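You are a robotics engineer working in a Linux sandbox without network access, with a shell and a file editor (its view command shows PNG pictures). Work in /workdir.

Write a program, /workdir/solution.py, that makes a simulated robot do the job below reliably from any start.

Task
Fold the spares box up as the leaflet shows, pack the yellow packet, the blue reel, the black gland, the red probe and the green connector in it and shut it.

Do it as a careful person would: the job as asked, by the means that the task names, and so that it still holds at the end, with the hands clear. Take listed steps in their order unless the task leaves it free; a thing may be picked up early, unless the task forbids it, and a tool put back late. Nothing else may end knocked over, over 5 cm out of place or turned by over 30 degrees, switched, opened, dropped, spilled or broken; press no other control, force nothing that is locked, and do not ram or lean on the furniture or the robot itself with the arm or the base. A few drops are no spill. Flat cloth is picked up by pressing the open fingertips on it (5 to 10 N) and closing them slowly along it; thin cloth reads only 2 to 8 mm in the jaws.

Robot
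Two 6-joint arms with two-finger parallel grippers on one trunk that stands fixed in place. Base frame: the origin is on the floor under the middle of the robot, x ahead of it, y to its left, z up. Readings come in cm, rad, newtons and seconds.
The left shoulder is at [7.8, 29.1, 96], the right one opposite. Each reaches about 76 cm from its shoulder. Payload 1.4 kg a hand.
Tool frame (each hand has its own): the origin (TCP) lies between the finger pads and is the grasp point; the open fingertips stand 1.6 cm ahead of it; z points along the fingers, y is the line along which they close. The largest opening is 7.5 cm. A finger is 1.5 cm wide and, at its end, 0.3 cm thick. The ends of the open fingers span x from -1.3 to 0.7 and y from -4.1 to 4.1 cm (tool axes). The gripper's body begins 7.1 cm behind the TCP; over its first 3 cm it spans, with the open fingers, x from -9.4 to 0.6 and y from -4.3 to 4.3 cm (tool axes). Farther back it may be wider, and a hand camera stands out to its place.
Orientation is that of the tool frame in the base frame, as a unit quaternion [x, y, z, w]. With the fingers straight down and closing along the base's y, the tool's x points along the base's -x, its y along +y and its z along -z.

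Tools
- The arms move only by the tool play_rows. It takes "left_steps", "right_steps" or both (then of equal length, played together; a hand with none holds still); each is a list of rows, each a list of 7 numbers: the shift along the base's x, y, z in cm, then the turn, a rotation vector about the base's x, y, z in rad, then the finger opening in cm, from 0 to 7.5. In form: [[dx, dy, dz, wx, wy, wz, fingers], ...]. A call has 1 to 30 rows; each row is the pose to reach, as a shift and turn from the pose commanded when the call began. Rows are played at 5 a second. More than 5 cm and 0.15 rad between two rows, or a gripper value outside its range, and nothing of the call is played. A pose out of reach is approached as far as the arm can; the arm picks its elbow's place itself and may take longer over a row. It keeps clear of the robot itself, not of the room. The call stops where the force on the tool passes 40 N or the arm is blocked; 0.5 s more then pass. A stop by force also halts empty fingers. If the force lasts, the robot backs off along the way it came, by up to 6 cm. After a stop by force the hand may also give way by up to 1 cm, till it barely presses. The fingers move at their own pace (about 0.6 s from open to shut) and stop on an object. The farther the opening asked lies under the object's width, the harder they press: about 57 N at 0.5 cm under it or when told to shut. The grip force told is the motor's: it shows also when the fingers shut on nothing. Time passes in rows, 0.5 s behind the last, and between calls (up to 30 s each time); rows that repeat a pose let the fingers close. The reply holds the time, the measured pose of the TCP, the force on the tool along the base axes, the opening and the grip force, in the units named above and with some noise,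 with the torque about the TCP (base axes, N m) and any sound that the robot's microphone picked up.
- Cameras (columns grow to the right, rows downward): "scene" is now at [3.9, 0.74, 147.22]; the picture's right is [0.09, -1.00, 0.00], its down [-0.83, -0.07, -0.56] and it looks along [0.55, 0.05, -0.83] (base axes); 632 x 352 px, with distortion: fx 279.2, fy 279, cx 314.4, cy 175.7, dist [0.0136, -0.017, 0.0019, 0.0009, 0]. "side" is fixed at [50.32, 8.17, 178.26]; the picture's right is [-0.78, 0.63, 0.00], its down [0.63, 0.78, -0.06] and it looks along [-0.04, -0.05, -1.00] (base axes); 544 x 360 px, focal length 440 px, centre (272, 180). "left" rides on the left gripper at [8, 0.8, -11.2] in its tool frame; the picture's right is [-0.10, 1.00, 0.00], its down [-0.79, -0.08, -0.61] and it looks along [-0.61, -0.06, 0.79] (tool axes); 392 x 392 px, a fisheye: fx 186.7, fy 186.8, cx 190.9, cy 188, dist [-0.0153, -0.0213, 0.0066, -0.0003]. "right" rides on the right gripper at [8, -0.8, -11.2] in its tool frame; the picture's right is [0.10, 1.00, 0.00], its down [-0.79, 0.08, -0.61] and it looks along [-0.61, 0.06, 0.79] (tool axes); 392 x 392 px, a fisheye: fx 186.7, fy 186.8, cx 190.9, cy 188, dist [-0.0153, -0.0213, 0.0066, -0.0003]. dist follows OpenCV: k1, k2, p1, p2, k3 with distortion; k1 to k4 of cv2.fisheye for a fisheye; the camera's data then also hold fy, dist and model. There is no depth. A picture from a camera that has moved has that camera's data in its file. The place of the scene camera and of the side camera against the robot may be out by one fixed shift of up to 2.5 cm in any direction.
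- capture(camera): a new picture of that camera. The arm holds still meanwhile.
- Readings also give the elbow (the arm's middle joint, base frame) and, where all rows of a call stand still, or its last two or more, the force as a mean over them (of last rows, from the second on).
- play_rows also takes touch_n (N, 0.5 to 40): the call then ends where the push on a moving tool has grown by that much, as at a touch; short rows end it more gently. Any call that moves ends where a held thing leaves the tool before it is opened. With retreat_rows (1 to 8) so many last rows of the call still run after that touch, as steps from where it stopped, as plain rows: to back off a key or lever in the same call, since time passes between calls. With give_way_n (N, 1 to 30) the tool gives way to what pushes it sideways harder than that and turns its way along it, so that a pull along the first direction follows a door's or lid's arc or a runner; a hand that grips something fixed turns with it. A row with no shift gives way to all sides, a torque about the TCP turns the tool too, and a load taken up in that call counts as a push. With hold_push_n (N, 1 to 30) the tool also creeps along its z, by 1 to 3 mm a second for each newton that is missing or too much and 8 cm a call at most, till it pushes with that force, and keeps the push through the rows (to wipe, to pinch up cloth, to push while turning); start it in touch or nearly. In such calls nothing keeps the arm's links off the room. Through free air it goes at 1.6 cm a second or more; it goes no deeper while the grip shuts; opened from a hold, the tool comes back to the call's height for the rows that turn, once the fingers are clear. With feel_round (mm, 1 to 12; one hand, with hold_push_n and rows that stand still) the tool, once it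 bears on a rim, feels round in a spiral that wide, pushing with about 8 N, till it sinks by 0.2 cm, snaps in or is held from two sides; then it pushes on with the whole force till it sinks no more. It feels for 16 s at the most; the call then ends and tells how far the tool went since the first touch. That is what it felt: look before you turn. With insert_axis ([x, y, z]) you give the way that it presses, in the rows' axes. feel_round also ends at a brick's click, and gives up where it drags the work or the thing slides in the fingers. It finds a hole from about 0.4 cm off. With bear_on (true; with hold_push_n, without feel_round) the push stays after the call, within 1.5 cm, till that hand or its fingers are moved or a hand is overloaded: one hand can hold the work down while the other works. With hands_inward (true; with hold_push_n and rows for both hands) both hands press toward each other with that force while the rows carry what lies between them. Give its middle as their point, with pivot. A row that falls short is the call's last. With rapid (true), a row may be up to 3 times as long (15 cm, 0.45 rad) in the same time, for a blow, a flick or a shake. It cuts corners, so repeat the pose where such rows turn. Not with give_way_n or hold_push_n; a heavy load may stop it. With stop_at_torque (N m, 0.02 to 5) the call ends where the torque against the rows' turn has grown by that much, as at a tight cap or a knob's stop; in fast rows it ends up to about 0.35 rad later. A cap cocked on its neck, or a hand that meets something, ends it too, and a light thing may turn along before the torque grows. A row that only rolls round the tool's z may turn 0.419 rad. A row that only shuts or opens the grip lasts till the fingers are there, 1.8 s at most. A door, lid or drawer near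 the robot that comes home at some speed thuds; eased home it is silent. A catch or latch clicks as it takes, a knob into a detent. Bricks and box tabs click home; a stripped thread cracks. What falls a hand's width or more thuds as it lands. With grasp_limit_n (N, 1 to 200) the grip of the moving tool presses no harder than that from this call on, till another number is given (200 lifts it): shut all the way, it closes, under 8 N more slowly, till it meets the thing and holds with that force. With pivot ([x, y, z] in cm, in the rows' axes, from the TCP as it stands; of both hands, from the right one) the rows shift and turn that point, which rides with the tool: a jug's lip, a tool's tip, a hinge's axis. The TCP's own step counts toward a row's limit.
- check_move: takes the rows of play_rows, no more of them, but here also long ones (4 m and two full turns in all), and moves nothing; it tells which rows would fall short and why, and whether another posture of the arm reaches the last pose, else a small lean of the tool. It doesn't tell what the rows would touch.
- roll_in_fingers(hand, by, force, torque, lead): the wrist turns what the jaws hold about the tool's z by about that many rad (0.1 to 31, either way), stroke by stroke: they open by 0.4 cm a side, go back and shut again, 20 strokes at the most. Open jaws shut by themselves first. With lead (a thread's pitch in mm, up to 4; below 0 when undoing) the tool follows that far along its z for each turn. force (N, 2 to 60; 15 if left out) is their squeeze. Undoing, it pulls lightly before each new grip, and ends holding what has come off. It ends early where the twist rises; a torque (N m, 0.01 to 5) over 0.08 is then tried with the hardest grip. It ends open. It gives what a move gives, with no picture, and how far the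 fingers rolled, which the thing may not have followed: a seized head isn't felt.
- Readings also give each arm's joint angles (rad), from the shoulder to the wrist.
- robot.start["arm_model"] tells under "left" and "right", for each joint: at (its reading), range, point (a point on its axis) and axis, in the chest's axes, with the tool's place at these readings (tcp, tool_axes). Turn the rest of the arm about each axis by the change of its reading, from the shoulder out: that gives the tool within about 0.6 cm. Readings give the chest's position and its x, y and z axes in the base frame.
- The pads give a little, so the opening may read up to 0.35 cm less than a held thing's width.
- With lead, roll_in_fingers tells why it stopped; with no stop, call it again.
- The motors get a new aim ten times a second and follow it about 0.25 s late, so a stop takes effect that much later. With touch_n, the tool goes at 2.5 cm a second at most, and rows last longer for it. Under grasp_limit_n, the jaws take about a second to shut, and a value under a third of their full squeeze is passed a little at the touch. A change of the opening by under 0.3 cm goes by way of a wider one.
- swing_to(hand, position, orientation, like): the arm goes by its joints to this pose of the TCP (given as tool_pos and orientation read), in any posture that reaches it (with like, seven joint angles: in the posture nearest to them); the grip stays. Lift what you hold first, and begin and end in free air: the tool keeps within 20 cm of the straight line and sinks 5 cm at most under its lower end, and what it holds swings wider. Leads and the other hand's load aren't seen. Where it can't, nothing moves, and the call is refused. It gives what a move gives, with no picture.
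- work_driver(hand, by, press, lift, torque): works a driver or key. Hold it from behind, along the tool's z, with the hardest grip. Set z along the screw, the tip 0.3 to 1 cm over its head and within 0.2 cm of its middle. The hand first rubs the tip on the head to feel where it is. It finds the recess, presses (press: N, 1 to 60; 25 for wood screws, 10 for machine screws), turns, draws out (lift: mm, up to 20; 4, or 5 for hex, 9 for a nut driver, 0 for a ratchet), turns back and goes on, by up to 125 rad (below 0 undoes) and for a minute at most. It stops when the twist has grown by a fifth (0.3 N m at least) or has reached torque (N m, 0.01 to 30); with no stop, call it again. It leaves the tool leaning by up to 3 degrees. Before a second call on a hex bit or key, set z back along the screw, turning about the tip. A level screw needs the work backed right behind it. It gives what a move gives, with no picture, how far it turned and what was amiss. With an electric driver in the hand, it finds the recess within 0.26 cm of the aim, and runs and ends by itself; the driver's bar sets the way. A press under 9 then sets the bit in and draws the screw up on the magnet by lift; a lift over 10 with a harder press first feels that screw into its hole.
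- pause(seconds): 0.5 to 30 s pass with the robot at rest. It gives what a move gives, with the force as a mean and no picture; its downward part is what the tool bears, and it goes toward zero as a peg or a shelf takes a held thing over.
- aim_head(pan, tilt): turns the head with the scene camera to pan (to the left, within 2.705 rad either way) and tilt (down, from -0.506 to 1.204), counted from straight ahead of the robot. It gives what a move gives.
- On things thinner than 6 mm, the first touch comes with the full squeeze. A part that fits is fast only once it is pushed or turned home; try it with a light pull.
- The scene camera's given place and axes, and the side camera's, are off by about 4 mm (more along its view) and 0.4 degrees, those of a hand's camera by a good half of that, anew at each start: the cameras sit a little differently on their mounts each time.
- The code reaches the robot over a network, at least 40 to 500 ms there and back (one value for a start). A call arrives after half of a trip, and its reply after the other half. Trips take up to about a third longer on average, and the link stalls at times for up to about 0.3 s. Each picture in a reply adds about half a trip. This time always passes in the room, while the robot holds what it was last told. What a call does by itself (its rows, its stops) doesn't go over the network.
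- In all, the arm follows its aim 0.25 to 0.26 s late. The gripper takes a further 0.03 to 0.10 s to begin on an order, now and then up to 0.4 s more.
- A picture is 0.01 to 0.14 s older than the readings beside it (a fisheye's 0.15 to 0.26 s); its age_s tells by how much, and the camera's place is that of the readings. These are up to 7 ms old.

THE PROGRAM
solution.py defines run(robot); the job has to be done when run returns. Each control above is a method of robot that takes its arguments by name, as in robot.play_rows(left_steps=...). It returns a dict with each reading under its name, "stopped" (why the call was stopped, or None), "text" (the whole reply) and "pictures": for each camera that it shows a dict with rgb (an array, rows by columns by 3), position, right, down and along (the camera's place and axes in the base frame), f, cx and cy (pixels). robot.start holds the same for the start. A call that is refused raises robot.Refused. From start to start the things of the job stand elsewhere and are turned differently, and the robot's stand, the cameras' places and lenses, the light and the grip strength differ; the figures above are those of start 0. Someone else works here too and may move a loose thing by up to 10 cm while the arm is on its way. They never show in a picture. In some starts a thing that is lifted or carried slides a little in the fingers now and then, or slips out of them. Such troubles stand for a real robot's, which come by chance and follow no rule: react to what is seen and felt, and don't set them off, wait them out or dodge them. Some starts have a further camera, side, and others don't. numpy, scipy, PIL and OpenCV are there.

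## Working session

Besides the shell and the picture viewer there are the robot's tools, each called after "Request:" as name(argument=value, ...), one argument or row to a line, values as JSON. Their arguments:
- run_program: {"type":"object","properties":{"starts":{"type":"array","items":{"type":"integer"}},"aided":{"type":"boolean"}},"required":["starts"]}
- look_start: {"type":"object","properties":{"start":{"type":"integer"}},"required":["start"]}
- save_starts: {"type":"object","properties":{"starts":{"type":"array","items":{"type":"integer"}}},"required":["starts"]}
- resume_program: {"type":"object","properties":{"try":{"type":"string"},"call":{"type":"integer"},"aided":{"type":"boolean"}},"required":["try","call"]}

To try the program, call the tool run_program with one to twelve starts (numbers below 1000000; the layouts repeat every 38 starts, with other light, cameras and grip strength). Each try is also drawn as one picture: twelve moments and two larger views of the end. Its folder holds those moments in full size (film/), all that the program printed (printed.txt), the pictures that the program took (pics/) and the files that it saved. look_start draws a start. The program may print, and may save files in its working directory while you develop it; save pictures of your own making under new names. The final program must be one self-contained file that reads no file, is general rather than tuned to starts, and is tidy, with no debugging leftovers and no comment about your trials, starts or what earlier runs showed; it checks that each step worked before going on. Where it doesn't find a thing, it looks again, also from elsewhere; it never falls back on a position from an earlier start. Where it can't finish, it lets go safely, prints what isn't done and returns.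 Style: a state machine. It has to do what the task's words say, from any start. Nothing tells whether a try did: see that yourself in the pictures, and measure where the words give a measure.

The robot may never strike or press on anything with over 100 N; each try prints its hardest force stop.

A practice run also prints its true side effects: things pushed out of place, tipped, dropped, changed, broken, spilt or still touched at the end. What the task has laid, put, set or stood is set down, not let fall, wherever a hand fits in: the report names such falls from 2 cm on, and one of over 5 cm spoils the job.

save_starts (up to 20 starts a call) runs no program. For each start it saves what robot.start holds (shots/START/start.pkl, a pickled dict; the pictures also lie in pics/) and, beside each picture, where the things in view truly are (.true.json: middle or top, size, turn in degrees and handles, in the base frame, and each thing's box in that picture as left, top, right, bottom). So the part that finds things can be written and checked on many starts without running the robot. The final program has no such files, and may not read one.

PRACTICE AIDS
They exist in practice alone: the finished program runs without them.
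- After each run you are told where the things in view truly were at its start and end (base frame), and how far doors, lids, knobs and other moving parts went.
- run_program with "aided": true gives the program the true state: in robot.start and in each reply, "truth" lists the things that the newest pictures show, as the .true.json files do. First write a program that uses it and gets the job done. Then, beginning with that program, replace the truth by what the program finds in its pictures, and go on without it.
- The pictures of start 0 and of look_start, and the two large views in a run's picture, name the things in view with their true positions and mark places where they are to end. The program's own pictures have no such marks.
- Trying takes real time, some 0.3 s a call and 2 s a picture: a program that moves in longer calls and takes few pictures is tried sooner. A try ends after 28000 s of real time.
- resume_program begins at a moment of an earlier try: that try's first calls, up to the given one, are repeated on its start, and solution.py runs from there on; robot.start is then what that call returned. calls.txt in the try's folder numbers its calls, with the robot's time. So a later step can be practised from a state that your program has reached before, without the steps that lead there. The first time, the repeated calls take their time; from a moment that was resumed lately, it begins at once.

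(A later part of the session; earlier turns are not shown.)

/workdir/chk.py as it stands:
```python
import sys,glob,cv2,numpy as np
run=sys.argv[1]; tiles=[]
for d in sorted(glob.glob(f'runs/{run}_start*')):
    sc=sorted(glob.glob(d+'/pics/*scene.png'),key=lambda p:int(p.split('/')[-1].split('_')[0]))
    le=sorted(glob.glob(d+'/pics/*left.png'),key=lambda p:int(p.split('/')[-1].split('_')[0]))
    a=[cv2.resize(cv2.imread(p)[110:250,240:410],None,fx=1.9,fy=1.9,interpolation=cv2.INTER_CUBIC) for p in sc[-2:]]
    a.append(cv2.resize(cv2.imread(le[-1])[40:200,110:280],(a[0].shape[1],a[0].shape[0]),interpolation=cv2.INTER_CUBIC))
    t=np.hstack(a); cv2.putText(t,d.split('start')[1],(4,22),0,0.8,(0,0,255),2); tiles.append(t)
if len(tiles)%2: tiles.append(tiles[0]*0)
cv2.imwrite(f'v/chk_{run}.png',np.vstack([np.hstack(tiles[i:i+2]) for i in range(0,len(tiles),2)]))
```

Request:
run_program(
  starts=[220,221,222,223,224,225,226,227,244,256],
)

```text
start 220: the program ran to its end; ended at 1918 s after 944 calls; force stops 1, the hardest at 40 N; side effects: none; picture: runs/079_start220/film.png
truly, at the start (base frame, cm): spares box middle [37.3, -3.8, 72.1], turned 168.0 degrees; yellow packet middle [35.8, 24.9, 73.0], turned 142.0 degrees; spares box inside top [37.2, -4.0, 72.3], turned 168.0 degrees; blue reel middle [56.6, 12.8, 72.9], turned 41.0 degrees; black gland middle [54.0, 25.3, 73.1], turned 27.0 degrees; red probe middle [35.3, -57.1, 73.0], turned -58.0 degrees; green connector middle [28.9, -39.9, 73.0], turned 113.0 degrees; spares box right front ear middle [28.0, 8.2, 72.1], turned to -0.0 degrees (shut 90.0, open 0.0); spares box front wall middle [39.4, 5.7, 72.1], turned to -0.0 degrees (shut 90.0, open 0.0); spares box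 wall top middle [40.0, 8.5, 72.1], turned to -0.0 degrees (shut 90.0, open 0.0); spares box inner wall middle [40.6, 11.3, 72.1], turned to -0.0 degrees (shut 90.0, open 0.0); spares box right side middle [25.8, -1.3, 72.1], turned to 0.0 degrees (shut 90.0, open 0.0); spares box lid middle [33.2, -22.3, 72.1], turned to -0.0 degrees (shut 90.0, open 0.0); spares box lid flap middle [31.3, -30.8, 72.1], turned to 0.0 degrees (shut 90.0, open 0.0); spares box left front ear middle [50.8, 3.2, 72.1], turned to -0.0 degrees (shut 90.0, open 0.0); spares box right lid wing middle [22.8, -20.3, 72.1], turned to 0.0 degrees (shut 90.0, open 0.0)
truly, at the end (base frame, cm): spares box middle [40.0, 0.9, 72.1], turned 180.0 degrees; yellow packet middle [43.9, 3.7, 73.3], turned -178.0 degrees; spares box inside top [40.0, 0.7, 72.3], turned 180.0 degrees; blue reel middle [43.1, -2.5, 73.2], turned -44.0 degrees; black gland middle [36.6, -2.4, 73.4], turned 92.0 degrees; red probe middle [37.0, 4.1, 73.3], turned -88.0 degrees; green connector middle [36.2, 0.9, 73.3], turned -180.0 degrees; spares box wall top middle [40.0, 7.8, 77.3], turned to 81.2 degrees (shut 90.0, open 0.0); spares box front wall middle [40.0, 8.1, 74.7], turned to 89.5 degrees (shut 90.0, open 0.0); spares box inner wall middle [40.0, 7.4, 74.8], turned to 97.9 degrees (shut 90.0, open 0.0); spares box lid flap middle [40.0, 6.9, 75.0], turned to 86.9 degrees (shut 90.0, open 0.0); spares box left front ear middle [46.3, 7.7, 74.7], turned to 89.6 degrees (shut 90.0, open 0.0); spares box lid middle [40.0, 0.2, 77.2], turned to 92.8 degrees (shut 90.0, open 0.0); spares box right lid wing middle [31.4, 0.5, 75.3], turned to 92.6 degrees (shut 90.0, open 0.0); spares box right side middle [30.9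, 0.9, 74.7], turned to 89.8 degrees (shut 90.0, open 0.0); spares box right back ear middle [33.7, -5.9, 74.7], turned to 90.1 degrees (shut 90.0, open 0.0)
truly, parts that move: spares box right front ear turns from 90 (shut) to 0 (open) degrees: -0 at the start, -29.5 to 171.8 on the way, 89.6 at the end; spares box front wall turns from 90 (shut) to 0 (open) degrees: -0 at the start, -0.2 to 90.6 on the way, 89.5 at the end; spares box wall top turns from 90 (shut) to 0 (open) degrees: -0 at the start, -0.1 to 98.2 on the way, 81.2 at the end; spares box inner wall turns from 90 (shut) to 0 (open) degrees: -0 at the start, -1.4 to 112.9 on the way, 97.9 at the end; spares box right side turns from 90 (shut) to 0 (open) degrees: 0 at the start, 0 to 148.9 on the way, 89.8 at the end; spares box lid turns from 90 (shut) to 0 (open) degrees: -0 at the start, -0.3 to 92.8 on the way, 92.8 at the end; spares box lid flap turns from 90 (shut) to 0 (open) degrees: 0 at the start, 0 to 121.6 on the way, 86.9 at the end; spares box left front ear turns from 90 (shut) to 0 (open) degrees: -0 at the start, -21.3 to 172 on the way, 89.6 at the end

start 221: the program ran to its end; ended at 1762 s after 914 calls; force stops 2, the hardest at 40 N; side effects: none; picture: runs/079_start221/film.png
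truly, at the start (base frame, cm): spares box middle [41.7, -1.0, 72.1], turned 153.0 degrees; yellow packet middle [41.3, 24.7, 73.0], turned 115.0 degrees; spares box inside top [41.6, -1.2, 72.3], turned 153.0 degrees; blue reel middle [63.3, 14.8, 72.9], turned -95.0 degrees; black gland middle [52.3, 20.9, 73.1], turned -126.0 degrees; red probe middle [51.9, -20.2, 73.0], turned -17.0 degrees; green connector middle [56.9, -29.9, 73.0], turned -15.0 degrees; spares box back wall middle [37.3, -9.7, 72.1], turned to -0.0 degrees (shut 90.0, open 0.0); spares box lid middle [33.2, -17.9, 72.1], turned to -0.0 degrees (shut 90.0, open 0.0); spares box right back ear middle [26.9, -4.4, 72.1], turned to 0.0 degrees (shut 90.0, open 0.0); spares box right front ear middle [35.6, 12.9, 72.1], turned to -0.0 degrees (shut 90.0, open 0.0); spares box right lid wing middle [23.6, -13.4, 72.1], turned to 0.0 degrees (shut 90.0, open 0.0); spares box right side middle [31.2, 4.2, 72.1], turned to 0.0 degrees (shut 90.0, open 0.0); spares box lid flap middle [29.2, -25.7, 72.1], turned to 0.0 degrees (shut 90.0, open 0.0); spares box left back ear middle [47.8, -14.9, 72.1], turned to 0.0 degrees (shut 90.0, open 0.0); spares box left lid wing middle [42.5, -23.0, 72.1], turned to 0.0 degrees (shut 90.0, open 0.0)
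truly, at the end (base frame, cm): spares box middle [41.6, 0.8, 72.1], turned 178.0 degrees; yellow packet middle [45.4, 2.8, 73.3], turned -2.0 degrees; spares box inside top [41.6, 0.6, 72.3], turned 178.0 degrees; blue reel middle [44.4, -2.9, 73.2], turned 173.0 degrees; black gland middle [37.6, -2.6, 73.4], turned -93.0 degrees; red probe middle [39.3, 3.9, 73.3], turned -93.0 degrees; green connector middle [37.6, 0.8, 73.3], turned -2.0 degrees; spares box wall top middle [41.9, 7.6, 77.3], turned to 82.4 degrees (shut 90.0, open 0.0); spares box right front ear middle [35.7, 7.9, 74.7], turned to 89.6 degrees (shut 90.0, open 0.0); spares box front wall middle [41.9, 8.0, 74.7], turned to 89.5 degrees (shut 90.0, open 0.0); spares box inner wall middle [41.9, 7.3, 74.8], turned to 96.8 degrees (shut 90.0, open 0.0); spares box lid flap middle [41.9, 6.8, 75.1], turned to 87.1 degrees (shut 90.0, open 0.0); spares box left front ear middle [48.2, 7.4, 74.7], turned to 89.6 degrees (shut 90.0, open 0.0); spares box right lid wing middle [33.2, 0.8, 75.3], turned to 97.7 degrees (shut 90.0, open 0.0); spares box lid middle [41.6, 0.1, 77.2], turned to 92.7 degrees (shut 90.0, open 0.0); spares box right side middle [32.5, 1.2, 74.7], turned to 89.7 degrees (shut 90.0, open 0.0)
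truly, parts that move: spares box back wall turns from 90 (shut) to 0 (open) degrees: -0 at the start, -0.5 to 90.5 on the way, 87.7 at the end; spares box lid turns from 90 (shut) to 0 (open) degrees: -0 at the start, -0.4 to 92.7 on the way, 92.7 at the end; spares box right back ear turns from 90 (shut) to 0 (open) degrees: 0 at the start, -30.8 to 172 on the way, 90.2 at the end; spares box right front ear turns from 90 (shut) to 0 (open) degrees: -0 at the start, -30.3 to 172 on the way, 89.6 at the end; spares box right lid wing turns from 90 (shut) to 0 (open) degrees: 0 at the start, 0 to 164.8 on the way, 97.7 at the end; spares box right side turns from 90 (shut) to 0 (open) degrees: 0 at the start, 0 to 149 on the way, 89.7 at the end; spares box lid flap turns from 90 (shut) to 0 (open) degrees: 0 at the start, 0 to 127.6 on the way, 87.1 at the end; spares box left back ear turns from 90 (shut) to 0 (open) degrees: 0 at the start, -18.7 to 172 on the way, 91.5 at the end

start 222: the program ran to its end; ended at 1693 s after 873 calls; force stops 0; side effects: none; picture: runs/079_start222/film.png
truly, at the start (base frame, cm): spares box middle [44.3, 5.5, 72.1], turned 174.0 degrees; yellow packet middle [27.8, 6.6, 73.0], turned 89.0 degrees; spares box inside top [44.3, 5.4, 72.3], turned 174.0 degrees; blue reel middle [57.0, 26.1, 72.9], turned -75.0 degrees; black gland middle [45.0, 33.5, 73.1], turned -119.0 degrees; red probe middle [44.6, -39.3, 73.0], turned -161.0 degrees; green connector middle [36.7, -29.5, 73.0], turned 146.0 degrees; spares box right lid wing middle [31.8, -12.5, 72.1], turned to 0.0 degrees (shut 90.0, open 0.0); spares box right back ear middle [31.7, -2.9, 72.1], turned to 0.0 degrees (shut 90.0, open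 0.0); spares box lid middle [42.4, -13.3, 72.1], turned to -0.0 degrees (shut 90.0, open 0.0); spares box back wall middle [43.3, -4.1, 72.1], turned to -0.0 degrees (shut 90.0, open 0.0); spares box lid flap middle [41.5, -22.0, 72.1], turned to 0.0 degrees (shut 90.0, open 0.0); spares box right side middle [32.7, 6.8, 72.1], turned to 0.0 degrees (shut 90.0, open 0.0); spares box left lid wing middle [52.9, -14.7, 72.1], turned to 0.0 degrees (shut 90.0, open 0.0); spares box left back ear middle [55.0, -5.3, 72.1], turned to 0.0 degrees (shut 90.0, open 0.0); spares box right front ear middle [33.7, 16.5, 72.1], turned to -0.0 degrees (shut 90.0, open 0.0)
truly, at the end (base frame, cm): spares box middle [40.4, 2.0, 72.1], turned 179.0 degrees; yellow packet middle [44.5, 4.6, 73.3], turned -180.0 degrees; spares box inside top [40.4, 1.8, 72.3], turned 179.0 degrees; blue reel middle [43.4, -1.0, 73.2], turned -166.0 degrees; black gland middle [36.7, -1.2, 73.4], turned -91.0 degrees; red probe middle [37.5, 5.2, 73.3], turned -91.0 degrees; green connector middle [36.5, 2.1, 73.3], turned 179.0 degrees; spares box wall top middle [40.5, 8.9, 77.3], turned to 81.5 degrees (shut 90.0, open 0.0); spares box right front ear middle [34.3, 9.0, 74.7], turned to 89.6 degrees (shut 90.0, open 0.0); spares box front wall middle [40.6, 9.2, 74.7], turned to 89.5 degrees (shut 90.0, open 0.0); spares box inner wall middle [40.5, 8.5, 74.8], turned to 97.7 degrees (shut 90.0, open 0.0); spares box lid flap middle [40.5, 8.0, 75.1], turned to 87.2 degrees (shut 90.0, open 0.0); spares box left front ear middle [46.8, 8.7, 74.7], turned to 89.6 degrees (shut 90.0, open 0.0); spares box lid middle [40.4, 1.3, 77.2], turned to 92.5 degrees (shut 90.0, open 0.0); spares box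 right lid wing middle [32.0, 1.8, 75.3], turned to 97.1 degrees (shut 90.0, open 0.0); spares box right side middle [31.3, 2.2, 74.7], turned to 89.9 degrees (shut 90.0, open 0.0)
truly, parts that move: spares box right lid wing turns from 90 (shut) to 0 (open) degrees: 0 at the start, 0 to 163.4 on the way, 97.1 at the end; spares box right back ear turns from 90 (shut) to 0 (open) degrees: 0 at the start, -32.3 to 169.7 on the way, 89.8 at the end; spares box lid turns from 90 (shut) to 0 (open) degrees: -0 at the start, -0.3 to 92.5 on the way, 92.5 at the end; spares box back wall turns from 90 (shut) to 0 (open) degrees: -0 at the start, -0.3 to 90.5 on the way, 87.6 at the end; spares box lid flap turns from 90 (shut) to 0 (open) degrees: 0 at the start, 0 to 122.6 on the way, 87.2 at the end; spares box right side turns from 90 (shut) to 0 (open) degrees: 0 at the start, 0 to 149.5 on the way, 89.9 at the end; spares box left lid wing turns from 90 (shut) to 0 (open) degrees: 0 at the start, 0 to 172 on the way, 102.8 at the end; spares box left back ear turns from 90 (shut) to 0 (open) degrees: 0 at the start, -18.3 to 171.3 on the way, 90.9 at the end

start 223: the program ran to its end; ended at 1698 s after 756 calls; force stops 0; side effects: none; picture: runs/079_start223/film.png
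truly, at the start (base frame, cm): spares box middle [39.9, 2.1, 72.1], turned -176.0 degrees; yellow packet middle [37.2, 27.1, 73.0], turned 24.0 degrees; spares box inside top [39.9, 1.9, 72.3], turned -176.0 degrees; blue reel middle [60.2, 26.9, 72.9], turned -42.0 degrees; black gland middle [33.8, 36.4, 73.1], turned 178.0 degrees; red probe middle [52.7, -43.5, 73.0], turned 3.0 degrees; green connector middle [60.2, -18.3, 73.0], turned -63.0 degrees; surge arrester socket middle [37.0, -58.5, 74.3], turned -83.0 degrees; spares box inner wall middle [38.8, 17.5, 72.1], turned to -0.0 degrees (shut 90.0, open 0.0); spares box wall top middle [39.0, 14.7, 72.1], turned to -0.0 degrees (shut 90.0, open 0.0); spares box front wall middle [39.2, 11.8, 72.1], turned to -0.0 degrees (shut 90.0, open 0.0); black plug-in fuse middle [35.0, -66.0, 73.1], turned -86.0 degrees; black fuse holder middle [50.0, -60.5, 75.1], turned -94.0 degrees; spares box right front ear middle [27.5, 11.0, 72.1], turned to -0.0 degrees (shut 90.0, open 0.0); red fuse holder middle [50.0, -66.5, 75.1], turned -85.0 degrees; spares box left front ear middle [50.9, 12.7, 72.1], turned to -0.0 degrees (shut 90.0, open 0.0)
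truly, at the end (base frame, cm): spares box middle [41.0, 1.1, 72.1], turned 177.0 degrees; yellow packet middle [45.4, 3.4, 73.3], turned -4.0 degrees; spares box inside top [41.0, 0.9, 72.3], turned 177.0 degrees; blue reel middle [44.0, -2.1, 73.2], turned -136.0 degrees; black gland middle [37.0, -2.0, 73.4], turned 88.0 degrees; red probe middle [37.7, 4.5, 73.3], turned 88.0 degrees; green connector middle [37.1, 1.2, 73.3], turned 176.0 degrees; spares box wall top middle [41.4, 7.9, 77.3], turned to 82.1 degrees (shut 90.0, open 0.0); spares box right front ear middle [35.2, 8.3, 74.7], turned to 89.6 degrees (shut 90.0, open 0.0); spares box front wall middle [41.4, 8.3, 74.7], turned to 89.5 degrees (shut 90.0, open 0.0); spares box inner wall middle [41.4, 7.6, 74.8], turned to 97.0 degrees (shut 90.0, open 0.0); spares box lid flap middle [41.4, 7.1, 75.1], turned to 87.3 degrees (shut 90.0, open 0.0); spares box left front ear middle [47.6, 7.6, 74.7], turned to 89.6 degrees (shut 90.0, open 0.0); spares box right lid wing middle [32.6, 1.1, 75.3], turned to 99.0 degrees (shut 90.0, open 0.0); spares box lid middle [41.0, 0.4, 77.2], turned to 92.5 degrees (shut 90.0, open 0.0); spares box right side middle [31.9, 1.6, 74.7], turned to 90.1 degrees (shut 90.0, open 0.0)
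truly, parts that move: spares box inner wall turns from 90 (shut) to 0 (open) degrees: -0 at the start, -0.6 to 113.6 on the way, 97 at the end; spares box wall top turns from 90 (shut) to 0 (open) degrees: -0 at the start, -0.1 to 98.2 on the way, 82.1 at the end; spares box front wall turns from 90 (shut) to 0 (open) degrees: -0 at the start, -0.1 to 90.6 on the way, 89.5 at the end; spares box right front ear turns from 90 (shut) to 0 (open) degrees: -0 at the start, -32.2 to 172 on the way, 89.6 at the end; spares box left front ear turns from 90 (shut) to 0 (open) degrees: -0 at the start, -23.5 to 172 on the way, 89.6 at the end; spares box lid flap turns from 90 (shut) to 0 (open) degrees: 0 at the start, 0 to 120.6 on the way, 87.3 at the end; spares box right lid wing turns from 90 (shut) to 0 (open) degrees: 0 at the start, 0 to 166.2 on the way, 99 at the end; spares box lid turns from 90 (shut) to 0 (open) degrees: 0 at the start, -0.3 to 92.5 on the way, 92.5 at the end

start 224: the program ran to its end; ended at 1792 s after 788 calls; force stops 0; side effects: none; picture: runs/079_start224/film.png
truly, at the start (base frame, cm): spares box middle [39.2, 4.3, 72.1], turned 157.0 degrees; yellow packet middle [27.7, 38.1, 73.0], turned -69.0 degrees; spares box inside top [39.1, 4.2, 72.3], turned 157.0 degrees; blue reel middle [43.3, 30.8, 72.9], turned 96.0 degrees; black gland middle [21.2, 25.6, 73.1], turned 100.0 degrees; red probe middle [54.9, -21.6, 73.0], turned 104.0 degrees; green connector middle [40.7, -34.6, 73.0], turned 44.0 degrees; spares box lid middle [31.8, -13.1, 72.1], turned to -0.0 degrees (shut 90.0, open 0.0); spares box back wall middle [35.4, -4.7, 72.1], turned to -0.0 degrees (shut 90.0, open 0.0); spares box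 right lid wing middle [21.9, -9.3, 72.1], turned to 0.0 degrees (shut 90.0, open 0.0); spares box right back ear middle [24.6, -0.1, 72.1], turned to 0.0 degrees (shut 90.0, open 0.0); spares box inner wall middle [45.2, 18.6, 72.1], turned to -0.0 degrees (shut 90.0, open 0.0); spares box right front ear middle [32.2, 17.8, 72.1], turned to -0.0 degrees (shut 90.0, open 0.0); spares box lid flap middle [28.4, -21.2, 72.1], turned to 0.0 degrees (shut 90.0, open 0.0); spares box left lid wing middle [41.5, -17.5, 72.1], turned to 0.0 degrees (shut 90.0, open 0.0); spares box wall top middle [44.1, 15.9, 72.1], turned to -0.0 degrees (shut 90.0, open 0.0)
truly, at the end (base frame, cm): spares box middle [40.1, 0.9, 72.1], turned 177.0 degrees; yellow packet middle [44.1, 3.4, 73.3], turned -4.0 degrees; spares box inside top [40.1, 0.7, 72.3], turned 177.0 degrees; blue reel middle [42.8, -2.5, 73.2], turned 5.0 degrees; black gland middle [36.1, -2.4, 73.4], turned 87.0 degrees; green connector middle [36.3, 1.1, 73.3], turned -3.0 degrees; spares box wall top middle [40.5, 7.7, 77.3], turned to 82.0 degrees (shut 90.0, open 0.0); spares box right front ear middle [34.3, 8.1, 74.7], turned to 89.6 degrees (shut 90.0, open 0.0); spares box front wall middle [40.5, 8.1, 74.7], turned to 89.5 degrees (shut 90.0, open 0.0); spares box inner wall middle [40.5, 7.3, 74.8], turned to 97.2 degrees (shut 90.0, open 0.0); spares box lid flap middle [40.4, 6.9, 75.0], turned to 86.9 degrees (shut 90.0, open 0.0); spares box left front ear middle [46.7, 7.3, 74.7], turned to 89.6 degrees (shut 90.0, open 0.0); spares box right lid wing middle [31.6, 1.0, 75.3], turned to 96.3 degrees (shut 90.0, open 0.0); spares box lid middle [40.0, 0.2, 77.2], turned to 92.8 degrees (shut 90.0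, open 0.0); spares box right side middle [31.0, 1.4, 74.7], turned to 90.1 degrees (shut 90.0, open 0.0); spares box back wall middle [39.6, -6.4, 74.7], turned to 87.6 degrees (shut 90.0, open 0.0)
truly, parts that move: spares box lid turns from 90 (shut) to 0 (open) degrees: -0 at the start, -0.4 to 94 on the way, 92.8 at the end; spares box back wall turns from 90 (shut) to 0 (open) degrees: -0 at the start, -0.6 to 90.6 on the way, 87.6 at the end; spares box right lid wing turns from 90 (shut) to 0 (open) degrees: 0 at the start, 0 to 162.1 on the way, 96.3 at the end; spares box right back ear turns from 90 (shut) to 0 (open) degrees: 0 at the start, -34.4 to 172 on the way, 90 at the end; spares box inner wall turns from 90 (shut) to 0 (open) degrees: -0 at the start, -0.8 to 113.9 on the way, 97.2 at the end; spares box right front ear turns from 90 (shut) to 0 (open) degrees: -0 at the start, -34 to 172 on the way, 89.6 at the end; spares box lid flap turns from 90 (shut) to 0 (open) degrees: 0 at the start, 0 to 125.7 on the way, 86.9 at the end; spares box left lid wing turns from 90 (shut) to 0 (open) degrees: 0 at the start, 0 to 172 on the way, 102.9 at the end

start 225: the program ran to its end; ended at 1387 s after 708 calls; force stops 0; side effects: none; picture: runs/079_start225/film.png
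truly, at the start (base frame, cm): spares box middle [47.0, 6.9, 72.1], turned -158.0 degrees; yellow packet middle [56.7, 37.2, 73.0], turned -33.0 degrees; spares box inside top [47.1, 6.8, 72.3], turned -158.0 degrees; blue reel middle [65.7, 37.1, 72.9], turned -54.0 degrees; black gland middle [62.3, 27.9, 73.1], turned -160.0 degrees; red probe middle [61.0, -34.7, 73.0], turned -85.0 degrees; green connector middle [71.1, -24.6, 73.0], turned 41.0 degrees; surge arrester socket middle [42.0, -53.5, 74.3], turned -83.0 degrees; black plug-in fuse middle [40.0, -61.0, 73.1], turned -86.0 degrees; black fuse holder middle [55.0, -55.5, 75.1], turned -94.0 degrees; red plug-in fuse middle [40.0, -67.0, 73.1], turned -98.0 degrees; red fuse holder middle [55.0, -61.5, 75.1], turned -85.0 degrees; spares box right lid wing middle [44.4, -14.9, 72.1], turned to 0.0 degrees (shut 90.0, open 0.0); spares box lid flap middle [57.4, -18.7, 72.1], turned to 0.0 degrees (shut 90.0, open 0.0); spares box inner wall middle [41.2, 21.3, 72.1], turned to -0.0 degrees (shut 90.0, open 0.0)
truly, at the end (base frame, cm): spares box middle [39.9, 1.3, 72.1], turned -180.0 degrees; yellow packet middle [43.8, 3.9, 73.3], turned 0.0 degrees; spares box inside top [39.9, 1.1, 72.3], turned -180.0 degrees; blue reel middle [43.0, -2.2, 73.2], turned -144.0 degrees; black gland middle [36.6, -2.3, 73.4], turned 94.0 degrees; red probe middle [37.1, 4.2, 73.3], turned -90.0 degrees; green connector middle [36.1, 1.2, 73.3], turned 1.0 degrees; spares box wall top middle [39.9, 8.1, 77.3], turned to 82.1 degrees (shut 90.0, open 0.0); spares box right front ear middle [33.6, 8.1, 74.7], turned to 89.6 degrees (shut 90.0, open 0.0); spares box front wall middle [39.9, 8.4, 74.7], turned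 to 89.5 degrees (shut 90.0, open 0.0); spares box inner wall middle [39.9, 7.7, 74.8], turned to 97.0 degrees (shut 90.0, open 0.0); spares box lid flap middle [39.9, 7.3, 75.0], turned to 86.8 degrees (shut 90.0, open 0.0); spares box left front ear middle [46.1, 8.1, 74.7], turned to 89.6 degrees (shut 90.0, open 0.0); spares box lid middle [39.9, 0.6, 77.2], turned to 92.9 degrees (shut 90.0, open 0.0); spares box right lid wing middle [31.4, 0.8, 75.3], turned to 96.0 degrees (shut 90.0, open 0.0); spares box right side middle [30.7, 1.2, 74.7], turned to 90.1 degrees (shut 90.0, open 0.0)
truly, parts that move: spares box right lid wing turns from 90 (shut) to 0 (open) degrees: 0 at the start, 0 to 163 on the way, 96 at the end; spares box lid flap turns from 90 (shut) to 0 (open) degrees: 0 at the start, 0 to 121 on the way, 86.8 at the end; spares box inner wall turns from 90 (shut) to 0 (open) degrees: -0 at the start, -0.9 to 114.5 on the way, 97 at the end; spares box wall top turns from 90 (shut) to 0 (open) degrees: -0 at the start, -0.1 to 98 on the way, 82.1 at the end; spares box front wall turns from 90 (shut) to 0 (open) degrees: -0 at the start, -0.2 to 90.6 on the way, 89.5 at the end; spares box right front ear turns from 90 (shut) to 0 (open) degrees: -0 at the start, -28.7 to 170 on the way, 89.6 at the end; spares box left front ear turns from 90 (shut) to 0 (open) degrees: -0 at the start, -22.3 to 171.1 on the way, 89.6 at the end; spares box right side turns from 90 (shut) to 0 (open) degrees: 0 at the start, 0 to 148.6 on the way, 90.1 at the end

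start 226: the program ran to its end; ended at 1599 s after 824 calls; force stops 0; side effects: none; picture: runs/079_start226/film.png
truly, at the start (base frame, cm): spares box middle [50.0, -20.2, 72.1], turned -28.0 degrees; yellow packet middle [63.5, 19.6, 73.0], turned -40.0 degrees; spares box inside top [50.1, -20.1, 72.3], turned -28.0 degrees; blue reel middle [41.7, 5.9, 72.9], turned 10.0 degrees; black gland middle [40.6, 19.8, 73.1], turned 13.0 degrees; red probe middle [43.4, -52.9, 73.0], turned -30.0 degrees; green connector middle [33.3, -40.9, 73.0], turned -69.0 degrees; spares box left front ear middle [35.1, -23.4, 72.1], turned to -0.0 degrees (shut 90.0, open 0.0); spares box left side middle [39.6, -14.8, 72.1], turned to 0.0 degrees (shut 90.0, open 0.0); spares box wall top middle [44.1, -31.4, 72.1], turned to -0.0 degrees (shut 90.0, open 0.0); spares box front wall middle [45.5, -28.8, 72.1], turned to -0.0 degrees (shut 90.0, open 0.0); spares box inner wall middle [42.8, -33.9, 72.1], turned to -0.0 degrees (shut 90.0, open 0.0); spares box left back ear middle [44.1, -6.2, 72.1], turned to 0.0 degrees (shut 90.0, open 0.0); spares box back wall middle [54.5, -11.6, 72.1], turned to -0.0 degrees (shut 90.0, open 0.0); spares box right front ear middle [55.8, -34.3, 72.1], turned to -0.0 degrees (shut 90.0, open 0.0); spares box right side middle [60.4, -25.6, 72.1], turned to 0.0 degrees (shut 90.0, open 0.0)
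truly, at the end (base frame, cm): spares box middle [40.2, -6.3, 72.1], turned 1.0 degrees; yellow packet middle [43.7, -8.8, 73.3], turned -178.0 degrees; spares box inside top [40.1, -6.1, 72.3], turned 1.0 degrees; blue reel middle [42.8, -2.6, 73.2], turned 57.0 degrees; black gland middle [36.4, -2.8, 73.4], turned 90.0 degrees; green connector middle [36.3, -6.4, 73.3], turned 1.0 degrees; spares box wall top middle [40.3, -13.1, 77.3], turned to 81.4 degrees (shut 90.0, open 0.0); spares box left front ear middle [34.1, -13.3, 74.7], turned to 89.6 degrees (shut 90.0, open 0.0); spares box front wall middle [40.3, -13.5, 74.7], turned to 89.5 degrees (shut 90.0, open 0.0); spares box inner wall middle [40.3, -12.8, 74.8], turned to 97.7 degrees (shut 90.0, open 0.0); spares box lid flap middle [40.3, -12.3, 74.8], turned to 86.0 degrees (shut 90.0, open 0.0); spares box right front ear middle [46.5, -13.0, 74.7], turned to 89.6 degrees (shut 90.0, open 0.0); spares box lid middle [40.1, -5.6, 77.1], turned to 93.8 degrees (shut 90.0, open 0.0); spares box left side middle [31.0, -6.5, 74.7], turned to 90.1 degrees (shut 90.0, open 0.0); spares box left lid wing middle [31.6, -6.1, 75.1], turned to 94.7 degrees (shut 90.0, open 0.0); spares box left back ear middle [33.7, 0.4, 74.7], turned to 90.1 degrees (shut 90.0, open 0.0)
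truly, parts that move: spares box left front ear turns from 90 (shut) to 0 (open) degrees: -0 at the start, -22.1 to 172 on the way, 89.6 at the end; spares box left side turns from 90 (shut) to 0 (open) degrees: 0 at the start, 0 to 146 on the way, 90.1 at the end; spares box wall top turns from 90 (shut) to 0 (open) degrees: -0 at the start, -0.2 to 98.2 on the way, 81.4 at the end; spares box front wall turns from 90 (shut) to 0 (open) degrees: -0 at the start, -0.2 to 90.6 on the way, 89.5 at the end; spares box inner wall turns from 90 (shut) to 0 (open) degrees: -0 at the start, -1.1 to 113.4 on the way, 97.7 at the end; spares box left back ear turns from 90 (shut) to 0 (open) degrees: 0 at the start, -22.3 to 172 on the way, 90.1 at the end; spares box back wall turns from 90 (shut) to 0 (open) degrees: -0 at the start, -0.8 to 90.5 on the way, 87.7 at the end; spares box right front ear turns from 90 (shut) to 0 (open) degrees: -0 at the start, -20.7 to 172 on the way, 89.6 at the end

start 227: the program ran to its end; ended at 1570 s after 800 calls; force stops 1, the hardest at 40 N; side effects: none; picture: runs/079_start227/film.png
truly, at the start (base frame, cm): spares box middle [35.7, 1.3, 72.1], turned 179.0 degrees; yellow packet middle [53.3, 17.1, 73.0], turned -110.0 degrees; spares box inside top [35.7, 1.1, 72.3], turned 179.0 degrees; blue reel middle [49.2, 29.5, 72.9], turned 99.0 degrees; black gland middle [28.7, 26.2, 73.1], turned -36.0 degrees; red probe middle [48.0, -30.8, 73.0], turned 14.0 degrees; green connector middle [54.9, -7.1, 73.0], turned 8.0 degrees; spares box right back ear middle [23.7, -8.1, 72.1], turned to 0.0 degrees (shut 90.0, open 0.0); spares box right lid wing middle [24.6, -17.7, 72.1], turned to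 0.0 degrees (shut 90.0, open 0.0); spares box back wall middle [35.4, -8.5, 72.1], turned to -0.0 degrees (shut 90.0, open 0.0); spares box right side middle [23.9, 1.6, 72.1], turned to 0.0 degrees (shut 90.0, open 0.0); spares box right front ear middle [24.2, 11.3, 72.1], turned to -0.0 degrees (shut 90.0, open 0.0); spares box inner wall middle [36.1, 16.7, 72.1], turned to -0.0 degrees (shut 90.0, open 0.0); spares box wall top middle [36.0, 13.9, 72.1], turned to -0.0 degrees (shut 90.0, open 0.0); spares box lid middle [35.2, -17.7, 72.1], turned to -0.0 degrees (shut 90.0, open 0.0); spares box front wall middle [35.9, 11.0, 72.1], turned to -0.0 degrees (shut 90.0, open 0.0)
truly, at the end (base frame, cm): spares box middle [39.7, 1.9, 72.1], turned -179.0 degrees; yellow packet middle [44.1, 4.7, 73.3], turned -179.0 degrees; spares box inside top [39.7, 1.8, 72.3], turned -179.0 degrees; blue reel middle [43.1, -1.5, 73.2], turned 11.0 degrees; black gland middle [36.3, -1.4, 73.4], turned -88.0 degrees; red probe middle [36.8, 5.1, 73.3], turned -88.0 degrees; green connector middle [35.9, 2.1, 73.3], turned 1.0 degrees; spares box wall top middle [39.6, 8.8, 77.3], turned to 80.9 degrees (shut 90.0, open 0.0); spares box right front ear middle [33.4, 8.6, 74.7], turned to 89.6 degrees (shut 90.0, open 0.0); spares box front wall middle [39.6, 9.1, 74.7], turned to 89.5 degrees (shut 90.0, open 0.0); spares box inner wall middle [39.6, 8.4, 74.8], turned to 98.2 degrees (shut 90.0, open 0.0); spares box lid flap middle [39.6, 8.0, 75.1], turned to 87.0 degrees (shut 90.0, open 0.0); spares box left front ear middle [45.8, 8.9, 74.7], turned to 89.6 degrees (shut 90.0, open 0.0); spares box lid middle [39.8, 1.2, 77.2], turned to 92.7 degrees (shut 90.0,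 open 0.0); spares box right lid wing middle [31.3, 1.4, 75.3], turned to 96.8 degrees (shut 90.0, open 0.0); spares box right side middle [30.6, 1.7, 74.7], turned to 90.1 degrees (shut 90.0, open 0.0)
truly, parts that move: spares box right back ear turns from 90 (shut) to 0 (open) degrees: 0 at the start, -30.2 to 172 on the way, 89.6 at the end; spares box right lid wing turns from 90 (shut) to 0 (open) degrees: 0 at the start, 0 to 163.6 on the way, 96.8 at the end; spares box back wall turns from 90 (shut) to 0 (open) degrees: -0 at the start, -0.5 to 90.6 on the way, 87.6 at the end; spares box right side turns from 90 (shut) to 0 (open) degrees: 0 at the start, 0 to 148.9 on the way, 90.1 at the end; spares box right front ear turns from 90 (shut) to 0 (open) degrees: -0 at the start, -29.7 to 172 on the way, 89.6 at the end; spares box inner wall turns from 90 (shut) to 0 (open) degrees: -0 at the start, -1.1 to 115.3 on the way, 98.2 at the end; spares box wall top turns from 90 (shut) to 0 (open) degrees: -0 at the start, -0.1 to 98.3 on the way, 80.9 at the end; spares box lid turns from 90 (shut) to 0 (open) degrees: -0 at the start, -0.2 to 92.7 on the way, 92.7 at the end

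start 244: the program ran to its end; ended at 1685 s after 830 calls; force stops 0; side effects: none; picture: runs/079_start244/film.png
truly, at the start (base frame, cm): spares box middle [46.2, -10.8, 72.1], turned 170.0 degrees; yellow packet middle [36.5, 21.9, 73.0], turned -141.0 degrees; spares box inside top [46.1, -11.0, 72.3], turned 170.0 degrees; blue reel middle [51.8, 19.7, 72.9], turned -176.0 degrees; black gland middle [58.6, 22.4, 73.1], turned 3.0 degrees; red probe middle [56.0, -41.7, 73.0], turned 170.0 degrees; green connector middle [42.5, -54.4, 73.0], turned -51.0 degrees; spares box right back ear middle [32.9, -18.2, 72.1], turned to 0.0 degrees (shut 90.0, open 0.0); spares box right side middle [34.6, -8.7, 72.1], turned to 0.0 degrees (shut 90.0, open 0.0); spares box right lid wing middle [32.3, -27.8, 72.1], turned to 0.0 degrees (shut 90.0, open 0.0); spares box back wall middle [44.4, -20.4, 72.1], turned to -0.0 degrees (shut 90.0, open 0.0); spares box right front ear middle [36.4, 0.9, 72.1], turned to -0.0 degrees (shut 90.0, open 0.0); spares box lid middle [42.8, -29.4, 72.1], turned to -0.0 degrees (shut 90.0, open 0.0); spares box front wall middle [47.9, -1.2, 72.1], turned to -0.0 degrees (shut 90.0, open 0.0); spares box wall top middle [48.4, 1.6, 72.1], turned to -0.0 degrees (shut 90.0, open 0.0); spares box lid flap middle [41.3, -38.0, 72.1], turned to 0.0 degrees (shut 90.0, open 0.0)
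truly, at the end (base frame, cm): spares box middle [40.4, 1.7, 72.1], turned -180.0 degrees; yellow packet middle [44.1, 4.3, 73.3], turned -178.0 degrees; spares box inside top [40.4, 1.6, 72.3], turned -180.0 degrees; blue reel middle [43.4, -1.8, 73.2], turned 80.0 degrees; black gland middle [37.2, -1.5, 73.4], turned -92.0 degrees; red probe middle [36.8, 4.8, 73.3], turned 91.0 degrees; green connector middle [36.6, 1.8, 73.3], turned 0.0 degrees; spares box wall top middle [40.4, 8.6, 77.3], turned to 81.7 degrees (shut 90.0, open 0.0); spares box right front ear middle [34.2, 8.5, 74.7], turned to 89.6 degrees (shut 90.0, open 0.0); spares box front wall middle [40.4, 8.9, 74.7], turned to 89.5 degrees (shut 90.0, open 0.0); spares box inner wall middle [40.4, 8.2, 74.8], turned to 97.4 degrees (shut 90.0, open 0.0); spares box lid flap middle [40.4, 7.7, 75.0], turned to 86.8 degrees (shut 90.0, open 0.0); spares box left front ear middle [46.6, 8.6, 74.7], turned to 89.6 degrees (shut 90.0, open 0.0); spares box lid middle [40.4, 1.0, 77.2], turned to 93.0 degrees (shut 90.0, open 0.0); spares box right lid wing middle [31.8, 1.3, 75.3], turned to 91.8 degrees (shut 90.0, open 0.0); spares box right side middle [31.3, 1.7, 74.7], turned to 90.2 degrees (shut 90.0, open 0.0)
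truly, parts that move: spares box right back ear turns from 90 (shut) to 0 (open) degrees: 0 at the start, -33.8 to 171 on the way, 90 at the end; spares box right side turns from 90 (shut) to 0 (open) degrees: 0 at the start, 0 to 149.8 on the way, 90.2 at the end; spares box right lid wing turns from 90 (shut) to 0 (open) degrees: 0 at the start, 0 to 159 on the way, 91.8 at the end; spares box back wall turns from 90 (shut) to 0 (open) degrees: -0 at the start, -0.3 to 90.6 on the way, 87.6 at the end; spares box right front ear turns from 90 (shut) to 0 (open) degrees: -0 at the start, -33.4 to 172 on the way, 89.6 at the end; spares box lid turns from 90 (shut) to 0 (open) degrees: -0 at the start, -0.2 to 94 on the way, 93 at the end; spares box front wall turns from 90 (shut) to 0 (open) degrees: -0 at the start, -0.2 to 90.7 on the way, 89.5 at the end; spares box wall top turns from 90 (shut) to 0 (open) degrees: -0 at the start, -0.3 to 98.2 on the way, 81.7 at the end

start 256: the program ran to its end; ended at 1663 s after 791 calls; force stops 1, the hardest at 40 N; side effects: none; picture: runs/079_start256/film.png
truly, at the start (base frame, cm): spares box middle [45.1, -7.0, 72.1], turned 158.0 degrees; yellow packet middle [47.0, 17.0, 73.0], turned -159.0 degrees; spares box inside top [45.0, -7.2, 72.3], turned 158.0 degrees; blue reel middle [58.6, 15.5, 72.9], turned -73.0 degrees; black gland middle [63.8, 5.6, 73.1], turned -42.0 degrees; red probe middle [26.4, -29.4, 73.0], turned -173.0 degrees; green connector middle [58.0, -27.9, 73.0], turned 4.0 degrees; spares box right back ear middle [30.6, -11.6, 72.1], turned to 0.0 degrees (shut 90.0, open 0.0); spares box right lid wing middle [28.0, -20.9, 72.1], turned to 0.0 degrees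 (shut 90.0, open 0.0); spares box back wall middle [41.4, -16.1, 72.1], turned to -0.0 degrees (shut 90.0, open 0.0); spares box lid middle [37.9, -24.6, 72.1], turned to -0.0 degrees (shut 90.0, open 0.0); spares box right side middle [34.2, -2.6, 72.1], turned to 0.0 degrees (shut 90.0, open 0.0); spares box lid flap middle [34.6, -32.7, 72.1], turned to -0.0 degrees (shut 90.0, open 0.0); spares box left lid wing middle [47.7, -28.9, 72.1], turned to 0.0 degrees (shut 90.0, open 0.0); spares box left back ear middle [52.3, -20.4, 72.1], turned to 0.0 degrees (shut 90.0, open 0.0); spares box right front ear middle [37.9, 6.4, 72.1], turned to -0.0 degrees (shut 90.0, open 0.0)
truly, at the end (base frame, cm): spares box middle [39.8, 2.1, 72.1], turned 176.0 degrees; yellow packet middle [44.2, 4.4, 73.3], turned 176.0 degrees; spares box inside top [39.8, 1.9, 72.3], turned 176.0 degrees; blue reel middle [42.8, -1.4, 73.2], turned -167.0 degrees; black gland middle [36.2, -0.7, 73.4], turned -91.0 degrees; red probe middle [36.5, 5.7, 73.3], turned 87.0 degrees; green connector middle [35.7, 2.5, 73.3], turned -4.0 degrees; spares box wall top middle [40.2, 8.9, 77.3], turned to 82.9 degrees (shut 90.0, open 0.0); spares box right front ear middle [34.0, 9.3, 74.7], turned to 89.6 degrees (shut 90.0, open 0.0); spares box front wall middle [40.3, 9.3, 74.7], turned to 89.5 degrees (shut 90.0, open 0.0); spares box lid flap middle [40.2, 8.1, 75.3], turned to 87.8 degrees (shut 90.0, open 0.0); spares box inner wall middle [40.2, 8.6, 74.8], turned to 96.2 degrees (shut 90.0, open 0.0); spares box left front ear middle [46.4, 8.5, 74.7], turned to 89.6 degrees (shut 90.0, open 0.0); spares box right lid wing middle [31.4, 2.3, 75.4], turned to 98.0 degrees (shut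 90.0, open 0.0); spares box lid middle [39.7, 1.4, 77.3], turned to 91.8 degrees (shut 90.0, open 0.0); spares box right side middle [30.7, 2.7, 74.7], turned to 89.9 degrees (shut 90.0, open 0.0)
truly, parts that move: spares box right back ear turns from 90 (shut) to 0 (open) degrees: 0 at the start, -33.3 to 171.4 on the way, 89.8 at the end; spares box right lid wing turns from 90 (shut) to 0 (open) degrees: 0 at the start, 0 to 164.8 on the way, 98 at the end; spares box back wall turns from 90 (shut) to 0 (open) degrees: -0 at the start, -0.5 to 90.6 on the way, 87.5 at the end; spares box lid turns from 90 (shut) to 0 (open) degrees: -0 at the start, -0.2 to 92.3 on the way, 91.8 at the end; spares box right side turns from 90 (shut) to 0 (open) degrees: 0 at the start, 0 to 149.7 on the way, 89.9 at the end; spares box lid flap turns from 90 (shut) to 0 (open) degrees: -0 at the start, -0 to 133.3 on the way, 87.8 at the end; spares box left lid wing turns from 90 (shut) to 0 (open) degrees: 0 at the start, 0 to 172 on the way, 102.7 at the end; spares box left back ear turns from 90 (shut) to 0 (open) degrees: 0 at the start, -25.1 to 172 on the way, 90.1 at the end
```

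```bash
cd /workdir; cat runs/079_*/printed.txt; python3 chk.py 079; cmp solution.py runs/079_start220/solution.py && echo same; grep -n "open(\|import \|print(" solution.py | head -30
```

```text
same
6:import re
7:from collections import Counter
8:from contextlib import contextmanager, suppress
9:from dataclasses import dataclass, field, replace
10:from enum import Enum
11:from functools import cached_property, partial
12:from itertools import product
14:import cv2
15:import numpy as np
16:from scipy.spatial import cKDTree
17:from scipy.spatial.distance import cdist
18:from scipy.spatial.transform import Rotation
1844:        print(f'Stopped because {self.trouble}. Not done: {", ".join(undone)}.')
1846:            print(f'Not packed: {", ".join(part.name for part in self.unpacked)}.')
```

View /workdir/v/chk_079.png

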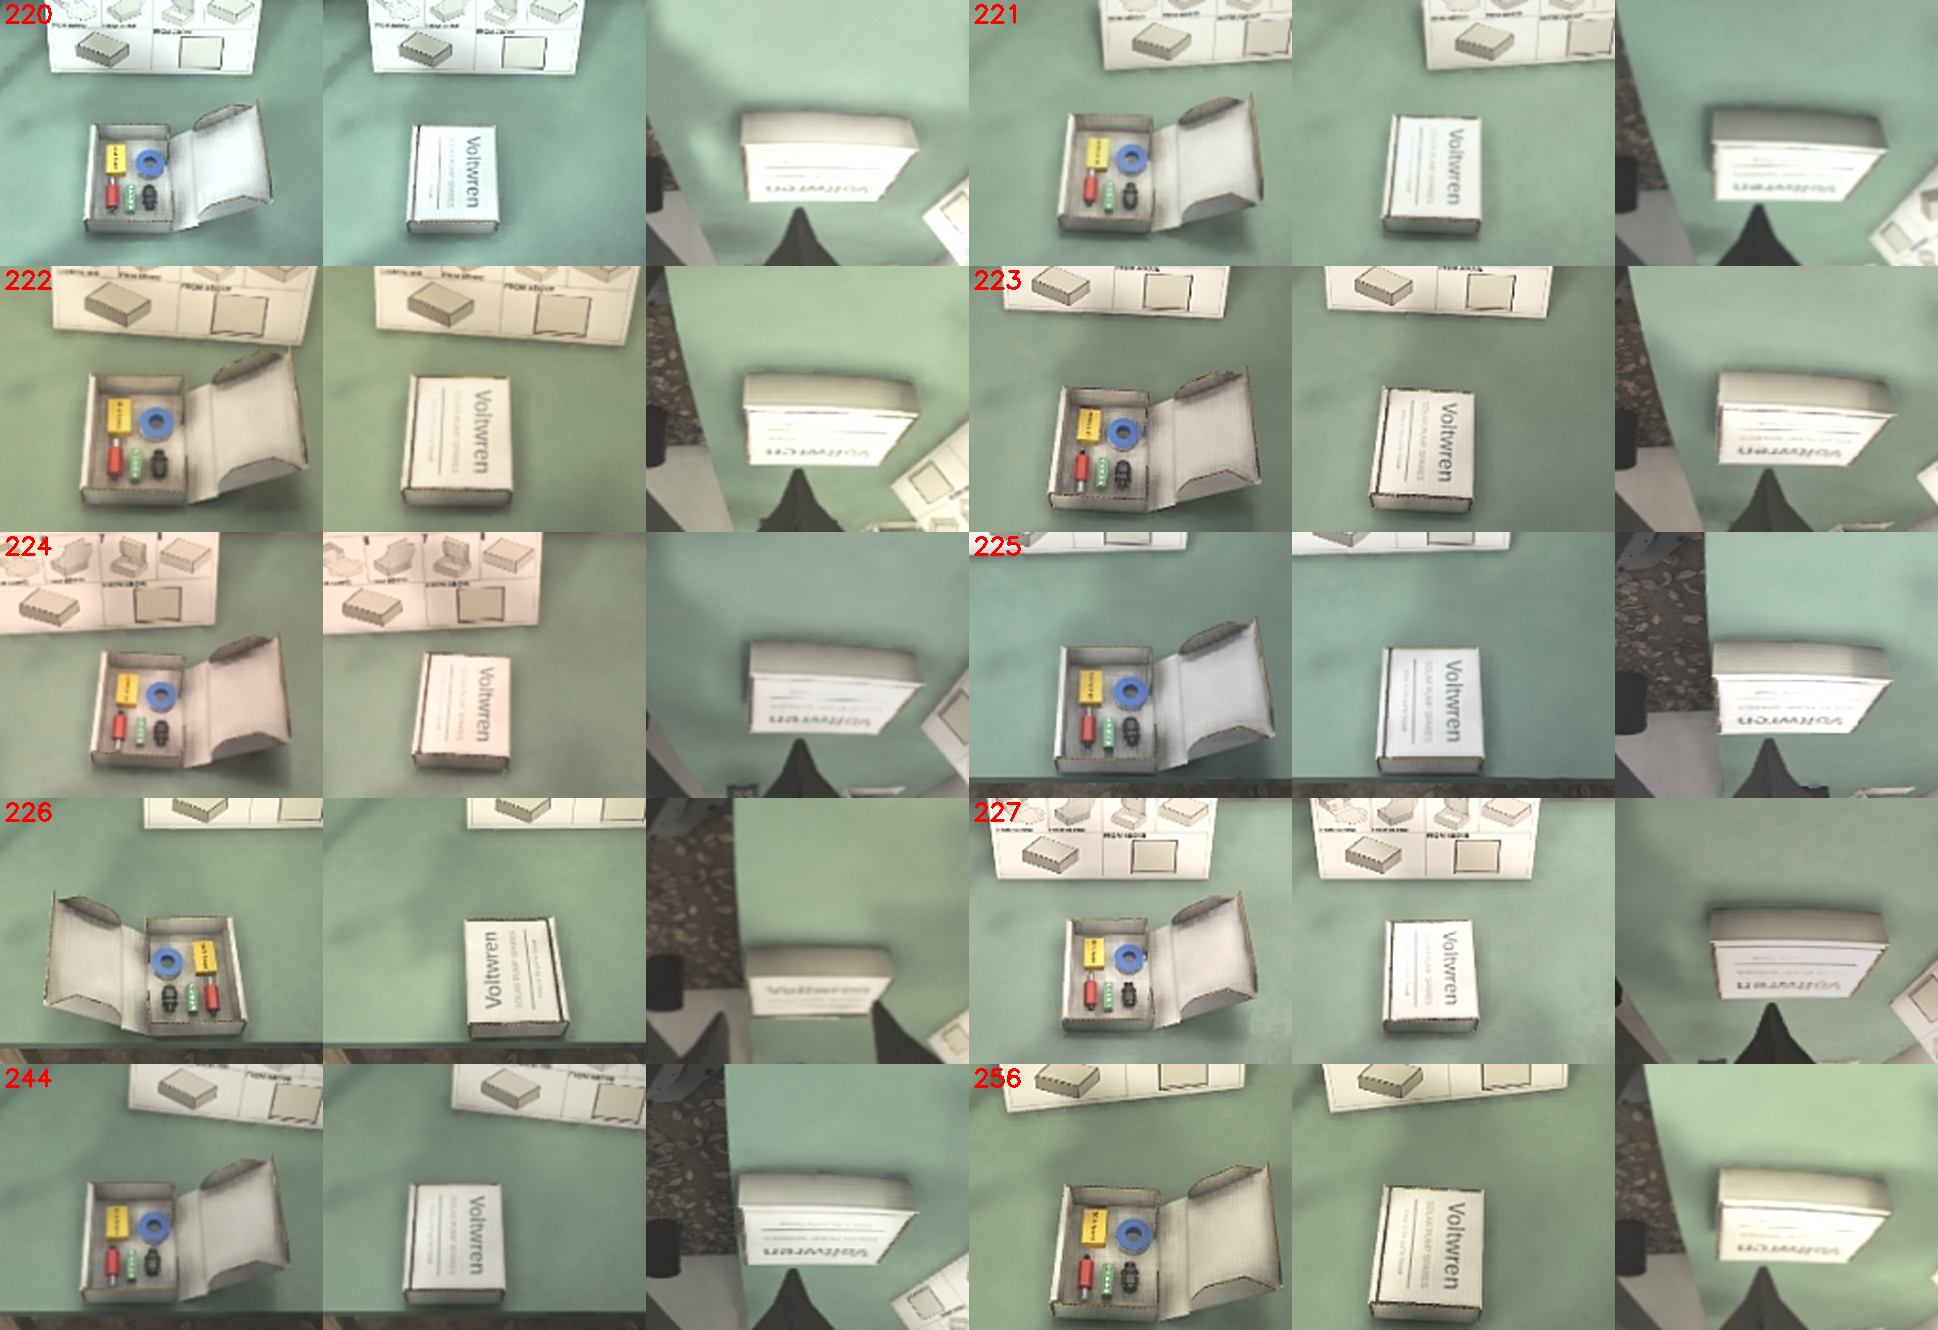

